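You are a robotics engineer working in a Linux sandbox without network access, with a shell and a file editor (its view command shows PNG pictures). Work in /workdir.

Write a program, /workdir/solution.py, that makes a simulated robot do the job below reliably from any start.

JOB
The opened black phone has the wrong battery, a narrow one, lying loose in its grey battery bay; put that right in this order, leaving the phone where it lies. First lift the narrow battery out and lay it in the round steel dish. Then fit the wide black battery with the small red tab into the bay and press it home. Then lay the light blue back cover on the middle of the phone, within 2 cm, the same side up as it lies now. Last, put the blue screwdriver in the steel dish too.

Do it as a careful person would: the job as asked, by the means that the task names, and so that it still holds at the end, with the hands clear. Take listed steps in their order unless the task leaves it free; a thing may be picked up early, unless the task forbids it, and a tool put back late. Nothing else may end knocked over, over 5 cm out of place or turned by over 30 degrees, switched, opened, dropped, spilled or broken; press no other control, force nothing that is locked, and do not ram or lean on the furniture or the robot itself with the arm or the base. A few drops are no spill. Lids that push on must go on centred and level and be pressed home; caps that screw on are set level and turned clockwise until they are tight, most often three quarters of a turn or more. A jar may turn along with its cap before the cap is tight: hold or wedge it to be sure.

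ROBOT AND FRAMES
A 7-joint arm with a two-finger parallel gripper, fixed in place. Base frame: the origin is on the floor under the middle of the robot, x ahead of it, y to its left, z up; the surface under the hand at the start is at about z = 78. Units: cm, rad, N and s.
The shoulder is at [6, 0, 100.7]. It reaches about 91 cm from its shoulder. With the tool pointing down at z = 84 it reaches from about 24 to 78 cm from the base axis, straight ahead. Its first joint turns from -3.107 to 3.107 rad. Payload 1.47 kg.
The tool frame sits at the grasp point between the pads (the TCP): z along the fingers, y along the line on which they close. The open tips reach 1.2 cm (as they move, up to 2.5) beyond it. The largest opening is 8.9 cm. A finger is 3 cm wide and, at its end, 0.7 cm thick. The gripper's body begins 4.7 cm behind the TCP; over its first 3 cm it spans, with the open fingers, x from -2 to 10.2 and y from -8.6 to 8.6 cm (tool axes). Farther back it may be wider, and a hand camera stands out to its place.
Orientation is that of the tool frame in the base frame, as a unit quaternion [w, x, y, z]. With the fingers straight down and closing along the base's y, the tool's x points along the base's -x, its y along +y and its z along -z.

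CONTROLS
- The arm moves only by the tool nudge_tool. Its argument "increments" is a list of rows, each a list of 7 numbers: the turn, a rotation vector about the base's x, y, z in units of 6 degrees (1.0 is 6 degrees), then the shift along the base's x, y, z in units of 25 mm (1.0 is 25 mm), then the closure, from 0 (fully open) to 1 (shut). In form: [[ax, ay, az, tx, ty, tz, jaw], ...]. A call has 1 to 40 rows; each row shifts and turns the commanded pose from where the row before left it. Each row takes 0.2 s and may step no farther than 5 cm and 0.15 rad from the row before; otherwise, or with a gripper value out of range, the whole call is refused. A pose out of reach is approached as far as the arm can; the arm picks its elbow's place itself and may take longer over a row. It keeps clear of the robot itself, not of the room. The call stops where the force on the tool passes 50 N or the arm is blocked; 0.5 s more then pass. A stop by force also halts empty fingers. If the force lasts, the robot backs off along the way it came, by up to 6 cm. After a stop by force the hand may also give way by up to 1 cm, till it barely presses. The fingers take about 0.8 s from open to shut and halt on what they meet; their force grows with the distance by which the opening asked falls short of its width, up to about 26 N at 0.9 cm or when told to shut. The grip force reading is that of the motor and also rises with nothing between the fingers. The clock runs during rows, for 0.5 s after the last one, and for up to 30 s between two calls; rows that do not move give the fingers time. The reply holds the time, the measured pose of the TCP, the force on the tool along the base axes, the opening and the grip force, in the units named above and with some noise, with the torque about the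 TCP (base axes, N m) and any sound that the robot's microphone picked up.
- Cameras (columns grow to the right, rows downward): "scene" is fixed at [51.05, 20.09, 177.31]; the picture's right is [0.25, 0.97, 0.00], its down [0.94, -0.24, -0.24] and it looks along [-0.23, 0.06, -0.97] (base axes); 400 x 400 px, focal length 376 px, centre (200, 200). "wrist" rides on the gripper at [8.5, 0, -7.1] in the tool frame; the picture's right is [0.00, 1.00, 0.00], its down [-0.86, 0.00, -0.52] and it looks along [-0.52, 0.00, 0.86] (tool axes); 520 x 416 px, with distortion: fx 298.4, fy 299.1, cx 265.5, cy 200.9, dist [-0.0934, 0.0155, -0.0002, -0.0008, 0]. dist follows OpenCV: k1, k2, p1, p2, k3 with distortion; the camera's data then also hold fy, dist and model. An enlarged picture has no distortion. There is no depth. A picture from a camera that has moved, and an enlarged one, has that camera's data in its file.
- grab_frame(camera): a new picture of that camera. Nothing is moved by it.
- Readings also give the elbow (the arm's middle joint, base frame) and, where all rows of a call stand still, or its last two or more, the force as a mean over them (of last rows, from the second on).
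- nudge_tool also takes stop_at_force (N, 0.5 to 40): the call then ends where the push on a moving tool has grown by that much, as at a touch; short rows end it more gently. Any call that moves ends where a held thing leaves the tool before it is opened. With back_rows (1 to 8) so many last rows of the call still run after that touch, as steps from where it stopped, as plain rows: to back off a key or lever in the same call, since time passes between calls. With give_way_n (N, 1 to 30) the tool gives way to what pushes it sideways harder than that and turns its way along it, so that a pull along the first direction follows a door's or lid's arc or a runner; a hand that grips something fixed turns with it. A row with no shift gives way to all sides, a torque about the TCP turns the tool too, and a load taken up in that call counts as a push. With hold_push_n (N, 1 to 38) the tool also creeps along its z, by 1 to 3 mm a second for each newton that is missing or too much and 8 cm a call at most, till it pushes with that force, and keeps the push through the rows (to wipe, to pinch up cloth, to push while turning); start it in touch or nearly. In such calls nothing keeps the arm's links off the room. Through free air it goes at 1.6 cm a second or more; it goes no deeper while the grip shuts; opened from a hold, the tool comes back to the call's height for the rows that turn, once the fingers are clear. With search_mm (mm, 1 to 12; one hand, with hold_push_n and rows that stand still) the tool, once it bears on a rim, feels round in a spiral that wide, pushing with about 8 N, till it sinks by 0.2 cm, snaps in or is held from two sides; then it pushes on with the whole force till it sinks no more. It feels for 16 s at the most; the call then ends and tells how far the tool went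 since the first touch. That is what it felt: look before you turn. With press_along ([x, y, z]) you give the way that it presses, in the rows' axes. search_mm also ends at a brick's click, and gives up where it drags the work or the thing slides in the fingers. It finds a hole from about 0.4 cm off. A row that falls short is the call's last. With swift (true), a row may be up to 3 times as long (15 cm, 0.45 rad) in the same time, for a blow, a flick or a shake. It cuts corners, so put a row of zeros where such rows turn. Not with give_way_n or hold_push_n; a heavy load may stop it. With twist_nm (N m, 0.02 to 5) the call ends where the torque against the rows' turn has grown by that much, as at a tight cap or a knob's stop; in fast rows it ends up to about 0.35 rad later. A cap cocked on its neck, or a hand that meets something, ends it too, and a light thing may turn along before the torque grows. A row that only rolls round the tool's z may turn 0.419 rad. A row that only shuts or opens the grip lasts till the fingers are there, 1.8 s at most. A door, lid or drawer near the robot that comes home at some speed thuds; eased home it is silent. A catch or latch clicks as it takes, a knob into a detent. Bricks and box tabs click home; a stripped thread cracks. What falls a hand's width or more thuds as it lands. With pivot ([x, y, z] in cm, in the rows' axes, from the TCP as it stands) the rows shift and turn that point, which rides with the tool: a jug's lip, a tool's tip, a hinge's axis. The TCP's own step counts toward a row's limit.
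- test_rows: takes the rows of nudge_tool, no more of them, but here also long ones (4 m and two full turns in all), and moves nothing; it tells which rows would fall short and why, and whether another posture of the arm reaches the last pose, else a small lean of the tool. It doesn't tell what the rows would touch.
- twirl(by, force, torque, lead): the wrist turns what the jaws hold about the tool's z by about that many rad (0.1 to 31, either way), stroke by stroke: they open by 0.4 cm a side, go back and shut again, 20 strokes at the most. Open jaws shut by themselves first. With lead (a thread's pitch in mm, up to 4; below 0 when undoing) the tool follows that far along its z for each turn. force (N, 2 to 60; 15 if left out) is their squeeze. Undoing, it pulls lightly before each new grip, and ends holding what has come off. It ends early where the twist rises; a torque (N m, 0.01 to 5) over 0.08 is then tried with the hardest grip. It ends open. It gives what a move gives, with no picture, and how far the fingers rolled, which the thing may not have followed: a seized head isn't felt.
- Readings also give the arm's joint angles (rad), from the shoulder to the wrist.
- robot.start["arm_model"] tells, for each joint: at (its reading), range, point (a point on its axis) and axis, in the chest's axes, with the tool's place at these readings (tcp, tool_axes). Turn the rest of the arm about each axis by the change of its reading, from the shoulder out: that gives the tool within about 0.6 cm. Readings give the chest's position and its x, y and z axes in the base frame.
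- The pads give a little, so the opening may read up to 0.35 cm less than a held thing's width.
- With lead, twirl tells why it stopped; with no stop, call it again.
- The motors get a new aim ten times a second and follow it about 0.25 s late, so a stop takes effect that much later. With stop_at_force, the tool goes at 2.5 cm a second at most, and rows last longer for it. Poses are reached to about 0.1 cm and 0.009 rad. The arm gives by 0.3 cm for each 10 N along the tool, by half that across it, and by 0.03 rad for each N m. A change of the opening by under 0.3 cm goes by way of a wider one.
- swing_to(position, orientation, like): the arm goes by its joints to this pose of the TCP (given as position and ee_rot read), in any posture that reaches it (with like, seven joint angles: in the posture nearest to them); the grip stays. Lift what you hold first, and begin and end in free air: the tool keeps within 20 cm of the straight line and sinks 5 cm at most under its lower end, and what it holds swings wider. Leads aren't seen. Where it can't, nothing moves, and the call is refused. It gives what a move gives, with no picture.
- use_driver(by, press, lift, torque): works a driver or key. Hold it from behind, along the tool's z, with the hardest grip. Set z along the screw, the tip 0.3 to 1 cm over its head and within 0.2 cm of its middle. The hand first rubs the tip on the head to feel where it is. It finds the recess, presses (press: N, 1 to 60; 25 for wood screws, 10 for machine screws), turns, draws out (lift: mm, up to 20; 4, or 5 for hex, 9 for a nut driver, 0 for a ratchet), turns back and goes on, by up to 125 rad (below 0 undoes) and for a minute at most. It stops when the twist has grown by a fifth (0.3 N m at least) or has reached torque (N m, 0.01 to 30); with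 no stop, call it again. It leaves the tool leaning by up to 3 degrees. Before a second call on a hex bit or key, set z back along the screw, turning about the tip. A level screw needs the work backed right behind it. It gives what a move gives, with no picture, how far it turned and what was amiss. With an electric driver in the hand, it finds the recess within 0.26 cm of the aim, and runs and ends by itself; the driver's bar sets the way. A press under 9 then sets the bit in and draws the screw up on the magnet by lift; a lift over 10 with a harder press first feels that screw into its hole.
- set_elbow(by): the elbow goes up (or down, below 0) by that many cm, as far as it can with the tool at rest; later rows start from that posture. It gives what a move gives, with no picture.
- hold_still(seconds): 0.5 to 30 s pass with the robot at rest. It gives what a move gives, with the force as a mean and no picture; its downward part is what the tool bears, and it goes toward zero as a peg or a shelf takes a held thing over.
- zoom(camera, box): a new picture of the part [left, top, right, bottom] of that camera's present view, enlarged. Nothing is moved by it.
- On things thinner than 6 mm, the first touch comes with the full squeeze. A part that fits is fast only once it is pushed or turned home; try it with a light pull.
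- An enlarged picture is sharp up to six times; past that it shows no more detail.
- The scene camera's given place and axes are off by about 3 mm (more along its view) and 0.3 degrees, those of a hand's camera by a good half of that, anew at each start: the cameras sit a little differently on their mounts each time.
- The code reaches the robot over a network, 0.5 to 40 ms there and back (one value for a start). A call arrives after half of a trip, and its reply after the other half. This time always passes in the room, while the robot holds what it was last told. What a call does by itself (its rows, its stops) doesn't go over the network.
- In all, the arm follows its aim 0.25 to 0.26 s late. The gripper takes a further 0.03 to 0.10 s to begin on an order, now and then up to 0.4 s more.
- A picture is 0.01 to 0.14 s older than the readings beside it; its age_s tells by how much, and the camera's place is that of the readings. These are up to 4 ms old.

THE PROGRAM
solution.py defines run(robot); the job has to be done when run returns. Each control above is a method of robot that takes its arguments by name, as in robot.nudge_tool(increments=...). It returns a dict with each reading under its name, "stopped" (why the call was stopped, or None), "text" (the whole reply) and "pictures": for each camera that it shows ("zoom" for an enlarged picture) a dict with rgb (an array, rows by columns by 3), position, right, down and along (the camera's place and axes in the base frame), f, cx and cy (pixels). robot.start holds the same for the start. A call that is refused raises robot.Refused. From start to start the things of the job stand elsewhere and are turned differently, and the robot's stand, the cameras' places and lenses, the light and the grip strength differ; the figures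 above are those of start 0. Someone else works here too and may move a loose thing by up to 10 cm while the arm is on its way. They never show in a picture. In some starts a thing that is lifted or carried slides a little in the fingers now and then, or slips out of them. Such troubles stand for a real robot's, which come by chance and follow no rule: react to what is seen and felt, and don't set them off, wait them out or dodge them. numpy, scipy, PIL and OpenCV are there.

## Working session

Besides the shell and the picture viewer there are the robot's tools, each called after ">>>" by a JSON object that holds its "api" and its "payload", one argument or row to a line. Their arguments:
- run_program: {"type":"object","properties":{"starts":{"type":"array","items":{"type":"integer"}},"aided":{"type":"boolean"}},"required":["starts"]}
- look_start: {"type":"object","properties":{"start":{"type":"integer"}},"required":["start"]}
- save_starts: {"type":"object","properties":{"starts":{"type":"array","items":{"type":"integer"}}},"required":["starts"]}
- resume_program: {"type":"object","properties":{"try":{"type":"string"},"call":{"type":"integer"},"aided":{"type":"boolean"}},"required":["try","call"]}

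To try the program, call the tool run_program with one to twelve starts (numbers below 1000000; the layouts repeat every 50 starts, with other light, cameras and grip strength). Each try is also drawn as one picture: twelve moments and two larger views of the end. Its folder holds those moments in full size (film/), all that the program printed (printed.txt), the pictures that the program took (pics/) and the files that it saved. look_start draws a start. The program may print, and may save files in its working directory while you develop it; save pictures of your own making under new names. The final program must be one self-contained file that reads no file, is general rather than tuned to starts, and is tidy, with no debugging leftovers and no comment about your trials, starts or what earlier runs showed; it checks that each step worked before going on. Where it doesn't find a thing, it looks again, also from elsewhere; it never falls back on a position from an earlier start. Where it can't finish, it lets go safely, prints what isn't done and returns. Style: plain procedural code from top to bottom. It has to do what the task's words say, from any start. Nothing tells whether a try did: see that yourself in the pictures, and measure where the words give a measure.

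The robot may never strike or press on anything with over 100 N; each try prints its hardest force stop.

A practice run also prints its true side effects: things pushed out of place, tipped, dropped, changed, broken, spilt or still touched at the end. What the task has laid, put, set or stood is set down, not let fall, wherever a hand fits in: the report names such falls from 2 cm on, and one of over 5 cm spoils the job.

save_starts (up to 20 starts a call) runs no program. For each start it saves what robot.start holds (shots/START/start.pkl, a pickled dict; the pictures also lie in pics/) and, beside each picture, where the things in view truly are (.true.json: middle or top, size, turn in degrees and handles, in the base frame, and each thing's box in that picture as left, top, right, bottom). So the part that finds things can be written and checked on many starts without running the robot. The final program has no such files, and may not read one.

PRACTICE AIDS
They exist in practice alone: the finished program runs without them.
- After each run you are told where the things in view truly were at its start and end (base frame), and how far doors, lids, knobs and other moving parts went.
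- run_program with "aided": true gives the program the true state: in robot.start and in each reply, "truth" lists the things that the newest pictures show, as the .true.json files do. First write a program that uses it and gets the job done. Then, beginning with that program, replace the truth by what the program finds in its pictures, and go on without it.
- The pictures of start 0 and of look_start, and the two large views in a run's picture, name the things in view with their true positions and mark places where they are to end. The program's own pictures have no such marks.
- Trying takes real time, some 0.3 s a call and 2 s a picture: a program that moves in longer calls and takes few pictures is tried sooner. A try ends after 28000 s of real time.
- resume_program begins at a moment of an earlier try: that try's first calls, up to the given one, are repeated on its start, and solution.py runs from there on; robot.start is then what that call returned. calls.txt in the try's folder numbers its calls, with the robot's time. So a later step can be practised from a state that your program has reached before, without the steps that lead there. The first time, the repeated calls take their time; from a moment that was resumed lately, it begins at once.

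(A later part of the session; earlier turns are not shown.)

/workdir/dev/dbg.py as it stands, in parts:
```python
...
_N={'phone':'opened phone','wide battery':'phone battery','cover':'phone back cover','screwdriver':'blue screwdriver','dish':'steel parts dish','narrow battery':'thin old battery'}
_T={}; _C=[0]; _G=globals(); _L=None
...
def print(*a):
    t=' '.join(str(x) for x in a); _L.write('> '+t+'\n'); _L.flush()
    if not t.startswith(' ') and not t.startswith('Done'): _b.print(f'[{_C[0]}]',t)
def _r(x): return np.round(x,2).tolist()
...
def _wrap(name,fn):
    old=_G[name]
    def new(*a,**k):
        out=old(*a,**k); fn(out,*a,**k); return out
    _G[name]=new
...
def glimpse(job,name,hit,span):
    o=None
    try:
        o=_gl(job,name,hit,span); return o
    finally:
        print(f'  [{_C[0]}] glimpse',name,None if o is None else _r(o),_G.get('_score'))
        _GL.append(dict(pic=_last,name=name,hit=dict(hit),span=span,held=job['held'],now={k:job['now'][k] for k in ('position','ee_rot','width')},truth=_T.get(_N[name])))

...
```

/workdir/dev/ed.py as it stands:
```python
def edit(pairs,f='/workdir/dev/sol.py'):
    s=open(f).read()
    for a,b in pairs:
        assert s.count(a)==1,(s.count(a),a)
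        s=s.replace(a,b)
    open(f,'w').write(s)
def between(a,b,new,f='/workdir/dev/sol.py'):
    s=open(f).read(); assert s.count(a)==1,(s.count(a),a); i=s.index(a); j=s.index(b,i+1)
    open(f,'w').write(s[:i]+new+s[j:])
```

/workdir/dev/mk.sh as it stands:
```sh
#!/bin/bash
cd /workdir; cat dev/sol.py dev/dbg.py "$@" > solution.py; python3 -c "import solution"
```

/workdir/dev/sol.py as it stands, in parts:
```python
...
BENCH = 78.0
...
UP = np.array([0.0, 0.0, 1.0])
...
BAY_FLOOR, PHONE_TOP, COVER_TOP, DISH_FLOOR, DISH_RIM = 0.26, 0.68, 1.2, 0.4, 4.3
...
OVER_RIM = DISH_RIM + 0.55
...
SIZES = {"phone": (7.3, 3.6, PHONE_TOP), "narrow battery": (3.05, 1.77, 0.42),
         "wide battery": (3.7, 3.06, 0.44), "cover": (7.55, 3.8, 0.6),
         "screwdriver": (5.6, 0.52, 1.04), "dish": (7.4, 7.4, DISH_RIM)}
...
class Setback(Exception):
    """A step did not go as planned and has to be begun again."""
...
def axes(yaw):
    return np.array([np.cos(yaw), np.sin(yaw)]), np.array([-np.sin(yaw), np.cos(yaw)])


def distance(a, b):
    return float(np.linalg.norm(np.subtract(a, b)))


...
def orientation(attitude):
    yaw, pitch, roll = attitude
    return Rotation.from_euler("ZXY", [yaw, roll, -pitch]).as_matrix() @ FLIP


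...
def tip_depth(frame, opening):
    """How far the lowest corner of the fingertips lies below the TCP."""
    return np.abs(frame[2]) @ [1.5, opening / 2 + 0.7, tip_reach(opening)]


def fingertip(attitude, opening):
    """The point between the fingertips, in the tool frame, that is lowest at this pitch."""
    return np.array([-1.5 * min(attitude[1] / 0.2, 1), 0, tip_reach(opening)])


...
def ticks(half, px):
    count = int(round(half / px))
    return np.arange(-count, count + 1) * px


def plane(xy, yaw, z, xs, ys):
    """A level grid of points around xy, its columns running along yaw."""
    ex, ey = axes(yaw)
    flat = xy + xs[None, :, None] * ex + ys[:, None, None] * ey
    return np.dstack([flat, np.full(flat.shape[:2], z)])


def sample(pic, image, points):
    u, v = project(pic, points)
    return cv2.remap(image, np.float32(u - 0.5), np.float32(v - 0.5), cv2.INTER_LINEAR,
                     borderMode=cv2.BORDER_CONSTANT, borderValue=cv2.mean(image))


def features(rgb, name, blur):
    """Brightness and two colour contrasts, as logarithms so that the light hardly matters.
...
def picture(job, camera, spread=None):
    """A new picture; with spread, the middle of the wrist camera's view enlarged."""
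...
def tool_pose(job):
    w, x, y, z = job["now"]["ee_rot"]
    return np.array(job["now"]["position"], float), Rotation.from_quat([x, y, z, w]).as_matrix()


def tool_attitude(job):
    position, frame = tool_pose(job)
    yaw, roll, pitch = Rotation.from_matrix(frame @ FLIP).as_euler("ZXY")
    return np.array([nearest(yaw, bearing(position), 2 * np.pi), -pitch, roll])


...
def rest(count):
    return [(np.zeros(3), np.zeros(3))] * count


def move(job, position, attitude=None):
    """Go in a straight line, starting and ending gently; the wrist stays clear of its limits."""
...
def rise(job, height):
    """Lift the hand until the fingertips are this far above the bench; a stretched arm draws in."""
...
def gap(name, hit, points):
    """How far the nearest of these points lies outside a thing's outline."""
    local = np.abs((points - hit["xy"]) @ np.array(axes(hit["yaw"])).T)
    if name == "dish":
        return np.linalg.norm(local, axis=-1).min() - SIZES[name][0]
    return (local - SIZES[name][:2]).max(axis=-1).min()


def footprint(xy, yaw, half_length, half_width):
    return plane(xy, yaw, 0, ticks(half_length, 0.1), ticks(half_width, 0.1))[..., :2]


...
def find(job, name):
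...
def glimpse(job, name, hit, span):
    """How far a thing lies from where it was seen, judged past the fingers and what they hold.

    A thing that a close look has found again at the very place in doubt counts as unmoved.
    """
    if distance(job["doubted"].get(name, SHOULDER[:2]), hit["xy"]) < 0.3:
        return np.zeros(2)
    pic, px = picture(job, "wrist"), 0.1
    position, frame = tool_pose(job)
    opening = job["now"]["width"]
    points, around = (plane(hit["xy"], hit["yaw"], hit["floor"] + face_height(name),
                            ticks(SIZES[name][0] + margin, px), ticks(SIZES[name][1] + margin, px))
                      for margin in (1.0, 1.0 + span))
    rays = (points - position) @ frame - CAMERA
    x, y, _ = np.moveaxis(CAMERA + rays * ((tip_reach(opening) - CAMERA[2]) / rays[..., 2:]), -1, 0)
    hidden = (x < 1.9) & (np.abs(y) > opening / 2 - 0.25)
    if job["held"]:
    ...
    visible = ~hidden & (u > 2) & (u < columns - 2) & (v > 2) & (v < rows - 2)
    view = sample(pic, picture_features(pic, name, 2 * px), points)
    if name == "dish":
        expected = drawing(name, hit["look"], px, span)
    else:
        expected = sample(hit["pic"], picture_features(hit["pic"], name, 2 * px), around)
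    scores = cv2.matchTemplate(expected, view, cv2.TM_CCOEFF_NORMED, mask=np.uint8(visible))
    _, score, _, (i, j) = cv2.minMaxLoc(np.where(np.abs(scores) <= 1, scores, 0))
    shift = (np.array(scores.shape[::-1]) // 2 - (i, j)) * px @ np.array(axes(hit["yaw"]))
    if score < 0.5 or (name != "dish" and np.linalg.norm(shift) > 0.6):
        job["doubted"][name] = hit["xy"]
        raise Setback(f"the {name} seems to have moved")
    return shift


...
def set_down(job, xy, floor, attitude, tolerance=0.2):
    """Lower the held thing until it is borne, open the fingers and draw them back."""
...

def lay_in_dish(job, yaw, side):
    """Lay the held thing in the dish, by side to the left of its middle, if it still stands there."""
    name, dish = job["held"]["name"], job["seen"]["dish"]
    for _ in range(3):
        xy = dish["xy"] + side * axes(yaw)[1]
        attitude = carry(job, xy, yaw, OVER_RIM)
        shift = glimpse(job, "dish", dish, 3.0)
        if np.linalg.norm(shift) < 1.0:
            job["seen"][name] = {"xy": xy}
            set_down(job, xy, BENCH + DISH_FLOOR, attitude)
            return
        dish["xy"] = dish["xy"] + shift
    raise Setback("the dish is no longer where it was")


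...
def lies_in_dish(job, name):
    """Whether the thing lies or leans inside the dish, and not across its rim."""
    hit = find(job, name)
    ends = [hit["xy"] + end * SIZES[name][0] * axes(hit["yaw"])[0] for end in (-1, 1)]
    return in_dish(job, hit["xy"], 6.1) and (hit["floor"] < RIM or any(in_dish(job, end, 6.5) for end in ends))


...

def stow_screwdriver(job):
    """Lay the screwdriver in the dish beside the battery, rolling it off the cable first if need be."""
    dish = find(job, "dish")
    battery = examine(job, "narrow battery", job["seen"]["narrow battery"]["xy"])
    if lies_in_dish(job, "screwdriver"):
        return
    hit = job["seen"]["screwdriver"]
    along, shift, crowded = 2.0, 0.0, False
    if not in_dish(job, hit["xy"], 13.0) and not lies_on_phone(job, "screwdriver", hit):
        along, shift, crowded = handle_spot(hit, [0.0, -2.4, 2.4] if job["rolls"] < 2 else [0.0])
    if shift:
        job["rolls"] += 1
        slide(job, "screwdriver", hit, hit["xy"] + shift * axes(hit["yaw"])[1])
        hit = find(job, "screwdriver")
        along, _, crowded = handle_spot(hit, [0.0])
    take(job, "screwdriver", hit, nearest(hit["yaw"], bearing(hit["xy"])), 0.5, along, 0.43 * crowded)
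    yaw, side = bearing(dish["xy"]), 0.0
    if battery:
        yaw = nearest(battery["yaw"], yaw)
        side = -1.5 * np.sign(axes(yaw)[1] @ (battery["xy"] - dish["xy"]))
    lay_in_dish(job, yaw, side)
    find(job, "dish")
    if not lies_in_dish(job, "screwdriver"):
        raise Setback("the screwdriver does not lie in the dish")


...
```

```bash
cd /workdir/dev; cp sol.py sol_v4.py; python3 - <<'E'
from ed import *
edit([('''    """How far a thing lies from where it was seen, judged past the fingers and what they hold.
''','''    """Check that a thing still lies where it was seen, judged past the fingers and what they hold.
'''),
('''< 0.3:
        return np.zeros(2)
''','''< 0.3:
        return
'''),
('''    shift = (np.array(scores.shape[::-1]) // 2 - (i, j)) * px @ np.array(axes(hit["yaw"]))
    if score < 0.5 or (name != "dish" and np.linalg.norm(shift) > 0.6):
        job["doubted"][name] = hit["xy"]
        raise Setback(f"the {name} seems to have moved")
    return shift
''','''    shift = px * distance(np.array(scores.shape[::-1]) // 2, (i, j))
    if score < 0.5 or shift > (1.0 if name == "dish" else 0.6):
        job["doubted"][name] = hit["xy"]
        raise Setback(f"the {name} seems to have moved")
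'''),
('''    name, dish = job["held"]["name"], job["seen"]["dish"]
    for _ in range(3):
        xy = dish["xy"] + side * axes(yaw)[1]
        attitude = carry(job, xy, yaw, OVER_RIM)
        shift = glimpse(job, "dish", dish, 3.0)
        if np.linalg.norm(shift) < 1.0:
            job["seen"][name] = {"xy": xy}
            set_down(job, xy, BENCH + DISH_FLOOR, attitude)
            return
        dish["xy"] = dish["xy"] + shift
    raise Setback("the dish is no longer where it was")
''','''    name, dish = job["held"]["name"], job["seen"]["dish"]
    xy = dish["xy"] + side * axes(yaw)[1]
    attitude = carry(job, xy, yaw, OVER_RIM)
    glimpse(job, "dish", dish, 3.0)
    job["seen"][name] = {"xy": xy}
    set_down(job, xy, BENCH + DISH_FLOOR, attitude)
'''),
('''def stow_screwdriver(job):
''','''def handle_ends(job):
    """Where the held screwdriver's blue handle seems to begin and end along the line it was gripped on."""
    pic, px = picture(job, "wrist"), 0.05
    position, frame = tool_pose(job)
    middle = position + frame @ job["held"]["offset"]
    green = features(pic["rgb"], "handle", 1.5)[..., 2]
    strip = plane(middle[:2], tool_attitude(job)[0], middle[2], ticks(7, px), ticks(0.3, 0.1))
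    blue = sample(pic, green - np.median(green), strip).min(axis=0) < -0.15
    return px * np.array([np.argmax(blue), np.argmax(blue[::-1])])


def bring_to_rim(job, yaw):
    """Carry the screwdriver up to the dish and check that it is still level, or it would catch the rim."""
    home, dish = job["held"]["home"], job["seen"]["dish"]
    gripped = handle_ends(job)
    outside = [xy for xy in np.linspace(home, dish["xy"], 80)
               if gap("dish", dish, footprint(xy, yaw, *SIZES["screwdriver"][:2])) > 0.8]
    carry(job, outside[-1] if outside else home, yaw, OVER_RIM)
    if np.abs(handle_ends(job) - gripped).max() > 0.45:
        rise(job, 8.0)
        raise Setback("the screwdriver has tilted in the fingers")


def stow_screwdriver(job):
'''),
('''    lay_in_dish(job, yaw, side)
    find(job, "dish")
    if not lies_in_dish(job, "screwdriver")''','''    bring_to_rim(job, yaw)
    lay_in_dish(job, yaw, side)
    find(job, "dish")
    if not lies_in_dish(job, "screwdriver")''')])
edit([("None if o is None else _r(o),","")],'/workdir/dev/dbg.py')
E
cat >> dbg.py <<'E'
def _he(o,job):
    t=_T.get(_N['screwdriver']); print('ends',_r(o),t and t['centre'],_r(tool_pose(job)[0]))
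_wrap('handle_ends',_he)
E
cat > x_c.py <<'E'
def remove_narrow_battery(job):
    d=find(job,'dish'); find(job,'phone'); job['seen']['narrow battery']={'xy':d['xy']}
def fit_wide_battery(job): pass
def lay_cover(job): pass
_TILT=[float(_rng.uniform(0.08,0.2)),float(_rng.uniform(0.3,0.7))]
_carry3=carry
def carry(job,xy,yaw,height):
    h=job['held']
    if _TILT and not h.get('tilted'):
        h['tilted']=1; a=_TILT.pop(); hit=job['seen']['screwdriver']; att=tool_attitude(job)
        s=np.sign(axes(hit['yaw'])[0]@axes(att[0])[0])   # handle toward the camera side
        p,f=tool_pose(job); piv=p+f@fingertip(att,1.0)
        job['held']=None; job['opening']=2.0; _send(job,rest(3))
        a2=att+[0,s*a,0]; f2=orientation(a2); p2=piv-f2@fingertip(att,1.0); p2[2]=BENCH+0.03+tip_depth(f2,1.0)
        rise(job,1.5); move(job,p2+1.5*UP,a2); move(job,p2,a2); job['opening']=0; _send(job,rest(5))
        if job['now']['width']<0.6: print('tilt missed'); raise Setback('TEST miss')
        h['width']=job['now']['width']; job['held']=h; move(job,p+5*UP,a2); move(job,p+5*UP,att); print('TEST TILT',round(np.degrees(a)),s)
    return _carry3(job,xy,yaw,height)
E
cd ..; dev/mk.sh dev/x_c.py
```

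```text
(no output)
```

>>> {"api": "run_program", "payload": {
  "starts": [305,11,127,6,239,126],
  "aided": true
}}

```text
start 305: the program ran to its end; ended at 264 s after 93 calls; force stops 0; side effects: none; picture: runs/028_start305/film.png
truly, at the start (base frame, cm): thin old battery middle [33.9, 48.1, 78.5], turned -45.0 degrees; steel parts dish middle [60.4, 19.1, 80.1], turned -57.0 degrees; opened phone middle [33.9, 48.1, 78.4], turned -45.0 degrees; phone back cover middle [10.4, 62.5, 78.3], turned -45.0 degrees; blue screwdriver middle [26.8, 54.3, 78.5], turned 1.0 degrees; board cover middle [37.5, 51.7, 78.6], turned -45.0 degrees; phone battery middle [38.9, 34.7, 78.2], turned -45.0 degrees
truly, at the end (base frame, cm): thin old battery middle [33.9, 48.1, 78.5], turned -45.0 degrees; steel parts dish middle [60.4, 19.1, 80.1], turned -57.0 degrees; opened phone middle [33.9, 48.1, 78.4], turned -45.0 degrees; phone back cover middle [10.4, 62.5, 78.3], turned -45.0 degrees; blue screwdriver middle [60.5, 19.1, 78.9], turned -71.0 degrees; phone battery middle [38.9, 34.7, 78.2], turned -45.0 degrees; tape scrap middle [73.7, 50.1, 78.1], turned -130.0 degrees; board cover middle [37.5, 51.7, 78.6], turned -45.0 degrees; charging cable middle [48.0, 56.1, 78.2]; spares case middle [72.1, 55.2, 80.5], turned -62.0 degrees; short old battery middle [68.3, 56.6, 79.5], turned -43.0 degrees; yellow parts tray middle [67.0, 56.7, 79.0], turned -48.0 degrees; empty pouch middle [77.2, 53.2, 79.5], turned -32.0 degrees; rubber band middle [64.7, 58.3, 80.4], turned -17.0 degrees; flex cable middle [76.5, 54.6, 80.1], turned -20.0 degrees; rubber band middle [64.3, 59.6, 80.2], turned -45.0 degrees
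truly, parts that move: phone power button slides from 0 (shut) to 1 (open) mm: -0 at the start, -0 to -0 on the way, -0 at the end
[16] ends [4.1, 1.3] [26.9, 54.3, 78.5] [26.92, 56.49, 80.5]
[23] TEST TILT 19 1.0
[25] ends [2.2, 0.85] [53.7, 26.4, 83.5] [55.66, 27.13, 85.31]
[26] Setback: the screwdriver has tilted in the fingers
[44] ends [4.05, 1.3] [27.0, 54.2, 78.5] [26.95, 56.25, 80.53]
[51] TEST TILT 9 1.0
[53] ends [2.95, 1.0] [53.6, 26.3, 83.4] [55.53, 26.97, 85.36]
[54] Setback: the screwdriver has tilted in the fingers
[80] ends [4.05, 1.3] [27.1, 54.5, 78.5] [27.14, 56.6, 80.53]
[83] ends [3.8, 1.25] [53.6, 26.4, 83.2] [55.64, 27.15, 85.28]
[93] calls 93 cpu 89

start 11: the program ran to its end; ended at 232 s after 86 calls; force stops 0; side effects: none; picture: runs/028_start11/film.png
truly, at the start (base frame, cm): thin old battery middle [33.9, 41.0, 78.5], turned -45.0 degrees; steel parts dish middle [56.8, 18.4, 80.1], turned -47.0 degrees; opened phone middle [33.9, 41.0, 78.4], turned -45.0 degrees; phone back cover middle [23.2, 49.9, 78.3], turned -45.0 degrees; blue screwdriver middle [46.9, 49.9, 78.5], turned 142.0 degrees; phone battery middle [38.9, 27.6, 78.2], turned -45.0 degrees
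truly, at the end (base frame, cm): thin old battery middle [33.9, 41.0, 78.5], turned -45.0 degrees; steel parts dish middle [56.9, 18.3, 80.1], turned -46.0 degrees; opened phone middle [33.9, 41.0, 78.4], turned -45.0 degrees; phone back cover middle [23.2, 49.9, 78.3], turned -45.0 degrees; blue screwdriver middle [56.9, 18.4, 78.9], turned 110.0 degrees; phone battery middle [38.9, 27.6, 78.2], turned -45.0 degrees; phone power button middle [37.4, 39.3, 78.4], slid to -0.0 (shut 0.0, open 0.1); board cover middle [37.5, 44.6, 78.6], turned -45.0 degrees; charging cable middle [48.0, 49.0, 78.2]; tape scrap middle [73.7, 43.0, 78.1], turned -130.0 degrees; rubber band middle [64.7, 51.3, 80.4], turned -17.0 degrees; short old battery middle [68.3, 49.6, 79.5], turned -43.0 degrees; yellow parts tray middle [67.0, 49.6, 79.0], turned -48.0 degrees; spares case middle [72.1, 48.2, 80.5], turned -62.0 degrees; rubber band middle [64.3, 52.5, 80.2], turned -45.0 degrees; empty pouch middle [77.2, 46.2, 79.5], turned -32.0 degrees
truly, parts that move: phone power button slides from 0 (shut) to 1 (open) mm: -0 at the start, -0 to -0 on the way, -0 at the end
[17] ends [1.05, 4.2] [47.0, 50.0, 78.5] [45.82, 48.45, 80.54]
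[21] Setback: the arm fell short of its aim
[36] ends [0.95, 4.3] [47.0, 50.0, 78.5] [45.87, 48.52, 80.51]
[43] TEST TILT 9 -1.0
[45] ends [2.05, 4.55] [54.2, 26.8, 83.2] [52.56, 26.24, 85.24]
[46] Setback: the screwdriver has tilted in the fingers
[72] ends [0.8, 4.35] [47.0, 50.1, 78.5] [45.94, 48.62, 80.51]
[75] ends [0.85, 4.3] [54.2, 26.8, 83.3] [52.54, 26.22, 85.38]
[85] calls 85 cpu 85

start 127: the program ran to its end; ended at 218 s after 89 calls; force stops 0; side effects: none; picture: runs/028_start127/film.png
truly, at the start (base frame, cm): thin old battery middle [30.4, 44.5, 78.5], turned -45.0 degrees; steel parts dish middle [50.2, 24.0, 80.1], turned -56.0 degrees; opened phone middle [30.4, 44.6, 78.4], turned -45.0 degrees; phone back cover middle [1.8, 52.0, 78.3], turned -45.0 degrees; blue screwdriver middle [40.1, 39.8, 78.5], turned 110.0 degrees; phone battery middle [35.4, 31.1, 78.2], turned -45.0 degrees; phone power button middle [33.9, 42.8, 78.4], slid to -0.0 (shut 0.0, open 0.1); board cover middle [34.0, 48.2, 78.6], turned -45.0 degrees; charging cable middle [44.5, 52.5, 78.2]
truly, at the end (base frame, cm): thin old battery middle [30.4, 44.5, 78.5], turned -45.0 degrees; steel parts dish middle [50.3, 24.0, 80.1], turned -56.0 degrees; opened phone middle [30.4, 44.6, 78.4], turned -45.0 degrees; phone back cover middle [1.8, 52.0, 78.3], turned -45.0 degrees; blue screwdriver middle [50.2, 24.1, 78.9], turned 119.0 degrees; phone battery middle [35.4, 31.1, 78.2], turned -45.0 degrees; phone power button middle [33.9, 42.8, 78.4], slid to -0.0 (shut 0.0, open 0.1); board cover middle [34.0, 48.2, 78.6], turned -45.0 degrees; charging cable middle [44.6, 52.4, 78.2]; tape scrap middle [70.2, 46.6, 78.1], turned -130.0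 degrees; rubber band middle [61.2, 54.8, 80.4], turned -17.0 degrees; yellow parts tray middle [63.5, 53.1, 79.0], turned -48.0 degrees; short old battery middle [64.7, 53.1, 79.5], turned -43.0 degrees; spares case middle [68.6, 51.7, 80.5], turned -62.0 degrees; rubber band middle [60.8, 56.0, 80.2], turned -45.0 degrees; speaker frame middle [63.9, 56.7, 80.5], turned -17.0 degrees
truly, parts that move: phone power button slides from 0 (shut) to 1 (open) mm: -0 at the start, -0 to -0 on the way, -0 at the end
[16] ends [0.7, 4.25] [40.1, 39.8, 78.5] [38.09, 39.15, 80.52]
[23] TEST TILT 30 -1.0
[25] ends [3.9, 5.5] [45.6, 31.5, 83.7] [43.79, 30.52, 85.35]
[26] Setback: the screwdriver has tilted in the fingers
[42] ends [0.7, 4.25] [40.7, 40.0, 78.5] [38.66, 39.33, 80.53]
[49] TEST TILT 10 -1.0
[51] ends [1.85, 4.55] [45.6, 31.7, 83.4] [43.83, 30.77, 85.36]
[52] Setback: the screwdriver has tilted in the fingers
[76] ends [0.75, 4.25] [40.6, 40.2, 78.5] [38.59, 39.55, 80.51]
[79] ends [0.75, 4.25] [45.7, 31.8, 83.3] [43.82, 30.72, 85.34]
[89] calls 89 cpu 73

start 6: the program ran to its end; ended at 223 s after 85 calls; force stops 0; side effects: none; picture: runs/028_start6/film.png
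truly, at the start (base frame, cm): thin old battery middle [33.9, 55.1, 78.5], turned -45.0 degrees; steel parts dish middle [59.5, 24.6, 80.1], turned 126.0 degrees; opened phone middle [33.9, 55.2, 78.4], turned -45.0 degrees; phone back cover middle [3.9, 71.3, 78.3], turned -45.0 degrees; blue screwdriver middle [56.9, 50.0, 78.5], turned -23.0 degrees; phone battery middle [38.9, 41.7, 78.2], turned -45.0 degrees; board cover middle [37.5, 58.8, 78.6], turned -45.0 degrees; usb plug middle [19.8, 85.7, 110.0], turned 153.0 degrees; earbud middle [22.1, 86.3, 112.1], turned 175.0 degrees; thick usb cable middle [20.4, 85.5, 121.7]
truly, at the end (base frame, cm): thin old battery middle [33.9, 55.1, 78.5], turned -45.0 degrees; steel parts dish middle [59.5, 24.6, 80.1], turned 126.0 degrees; opened phone middle [33.9, 55.2, 78.4], turned -45.0 degrees; phone back cover middle [3.9, 71.3, 78.3], turned -45.0 degrees; blue screwdriver middle [59.9, 24.9, 78.9], turned -65.0 degrees; phone battery middle [38.9, 41.7, 78.2], turned -45.0 degrees; usb plug middle [89.2, 39.7, 79.1], turned -45.0 degrees; tape scrap middle [73.7, 57.2, 78.1], turned -130.0 degrees; board cover middle [37.5, 58.8, 78.6], turned -45.0 degrees; charging cable middle [48.0, 63.1, 78.2]; spares case middle [72.1, 62.3, 80.5], turned -62.0 degrees; short old battery middle [68.3, 63.7, 79.5], turned -43.0 degrees
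truly, parts that move: charger switch turns from -9 (shut) to 9 (open) degrees: -9 at the start, -9 to -9 on the way, -9 at the end; phone power button slides from 0 (shut) to 1 (open) mm: -0 at the start, -0 to -0 on the way, -0 at the end
[17] ends [4.2, 1.4] [57.0, 50.0, 78.5] [58.01, 52.48, 80.68]
[24] TEST TILT 37 1.0
[26] ends [1.3, 0.9] [59.1, 34.2, 84.2] [61.03, 35.07, 85.56]
[27] Setback: the screwdriver has tilted in the fingers
[43] ends [3.95, 1.5] [56.8, 49.3, 78.6] [57.82, 51.77, 80.69]
[50] TEST TILT 9 1.0
[52] ends [3.2, 1.15] [58.6, 34.1, 83.5] [60.87, 35.13, 85.49]
[53] Setback: the screwdriver has tilted in the fingers
[72] ends [4.2, 1.35] [57.1, 49.5, 78.5] [58.08, 51.89, 80.66]
[75] ends [4.25, 1.2] [58.8, 34.2, 83.4] [61.03, 35.22, 85.61]
[85] calls 85 cpu 76

start 239: the program ran to its end; ended at 283 s after 95 calls; force stops 0; side effects: none; picture: runs/028_start239/film.png
truly, at the start (base frame, cm): thin old battery middle [33.9, 48.1, 78.5], turned -45.0 degrees; steel parts dish middle [54.4, 14.8, 80.1], turned 92.0 degrees; opened phone middle [33.9, 48.1, 78.4], turned -45.0 degrees; phone back cover middle [12.4, 63.9, 78.3], turned -45.0 degrees; blue screwdriver middle [59.0, 35.0, 78.5], turned 38.0 degrees; board cover middle [37.6, 51.7, 78.6], turned -45.0 degrees; phone battery middle [38.9, 34.6, 78.2], turned -45.0 degrees; flex cable middle [24.8, 86.2, 78.6], turned -66.0 degrees; tape scrap middle [27.6, 85.5, 78.8], turned -63.0 degrees; fine tweezers middle [26.1, 85.8, 78.2], turned 102.0 degrees; flex cable middle [27.3, 85.7, 78.6], turned -63.0 degrees; charging cable middle [48.0, 56.0, 78.2]; black tweezers middle [25.8, 87.2, 78.5], turned 100.0 degrees; shield can middle [27.4, 87.2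, 79.1], turned -63.0 degrees
truly, at the end (base frame, cm): thin old battery middle [33.9, 48.1, 78.5], turned -45.0 degrees; steel parts dish middle [54.4, 14.8, 80.1], turned 92.0 degrees; opened phone middle [33.9, 48.1, 78.4], turned -45.0 degrees; phone back cover middle [12.4, 63.9, 78.3], turned -45.0 degrees; blue screwdriver middle [54.6, 14.7, 78.9], turned 106.0 degrees; phone battery middle [38.9, 34.6, 78.2], turned -45.0 degrees; board cover middle [37.6, 51.7, 78.6], turned -45.0 degrees
truly, parts that move: phone power button slides from 0 (shut) to 1 (open) mm: -0 at the start, -0 to -0 on the way, -0 at the end
[9] slide screwdriver [59.2, 35.0] -> [57.32, 33.5] 0.0
[26] ends [0.8, 4.3] [57.4, 33.8, 78.5] [56.09, 35.38, 80.53]
[33] TEST TILT 18 -1.0
[35] ends [2.75, 4.85] [55.8, 24.3, 83.5] [54.02, 23.75, 85.39]
[36] Setback: the screwdriver has tilted in the fingers
[54] ends [0.85, 4.25] [57.4, 33.8, 78.5] [56.24, 35.35, 80.52]
[61] TEST TILT 6 -1.0
[63] ends [1.5, 4.45] [56.1, 24.3, 83.3] [54.29, 23.71, 85.29]
[64] Setback: the screwdriver has tilted in the fingers
[82] ends [0.85, 4.3] [57.6, 33.9, 78.5] [56.43, 35.41, 80.54]
[85] ends [0.8, 4.3] [56.2, 24.4, 83.3] [54.36, 23.84, 85.44]
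[95] calls 95 cpu 88

start 126: the program ran to its end; ended at 324 s after 125 calls; force stops 0; side effects: none; picture: runs/028_start126/film.png
truly, at the start (base frame, cm): thin old battery middle [33.9, 48.1, 78.5], turned -45.0 degrees; steel parts dish middle [66.7, 9.8, 80.1], turned 26.0 degrees; opened phone middle [33.9, 48.1, 78.4], turned -45.0 degrees; phone back cover middle [17.0, 49.1, 78.3], turned -45.0 degrees; blue screwdriver middle [53.1, 21.2, 78.5], turned -112.0 degrees; phone battery middle [38.9, 34.7, 78.2], turned -45.0 degrees; board cover middle [37.5, 51.7, 78.6], turned -45.0 degrees; charging cable middle [48.0, 56.1, 78.2]
truly, at the end (base frame, cm): thin old battery middle [33.9, 48.1, 78.5], turned -45.0 degrees; steel parts dish middle [66.7, 9.8, 80.1], turned 26.0 degrees; opened phone middle [33.9, 48.1, 78.4], turned -45.0 degrees; phone back cover middle [17.0, 49.1, 78.3], turned -45.0 degrees; blue screwdriver middle [66.8, 10.1, 78.9], turned -81.0 degrees; usb plug middle [89.2, 32.6, 79.1], turned -45.0 degrees; phone battery middle [38.9, 34.7, 78.2], turned -45.0 degrees; charger switch middle [91.7, 35.2, 82.0], turned to -9.0 degrees (shut -9.0, open 9.0); bench charger middle [93.4, 36.8, 79.8], turned -45.0 degrees; customer's board middle [101.8, 25.5, 78.1], turned -45.0 degrees
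truly, parts that move: charger switch turns from -9 (shut) to 9 (open) degrees: -9 at the start, -9 to -9 on the way, -9 at the end; phone power button slides from 0 (shut) to 1 (open) mm: -0 at the start, -0 to -0 on the way, -0 at the end
[19] ends [4.4, 1.1] [53.2, 21.4, 78.5] [54.96, 20.63, 80.52]
[26] TEST TILT 33 1.0
[28] ends [2.45, 0.55] [58.1, 17.5, 83.6] [59.85, 17.81, 85.38]
[29] Setback: the screwdriver has tilted in the fingers
[42] Setback: the screwdriver seems to have moved
[60] ends [4.6, 0.95] [61.9, 22.5, 78.5] [63.67, 21.9, 80.54]
[67] TEST TILT 6 1.0
[69] ends [4.15, 0.75] [63.6, 18.4, 83.4] [65.37, 18.69, 85.4]
[70] Setback: the screwdriver has tilted in the fingers
[88] ends [4.4, 1.1] [62.0, 22.7, 78.5] [63.87, 21.99, 80.52]
[91] ends [7.5, 1.45] [63.9, 18.6, 82.0] [65.58, 18.89, 85.52]
[92] Setback: the screwdriver has tilted in the fingers
[111] ends [4.25, 1.25] [62.2, 23.0, 78.5] [64.09, 22.25, 80.51]
[114] ends [4.45, 1.15] [63.8, 18.6, 83.3] [65.89, 18.92, 85.4]
[125] calls 125 cpu 112
```

```bash
cd /workdir; cp dev/sol.py solution.py; python3 -c "import solution"
```

```text
(no output)
```

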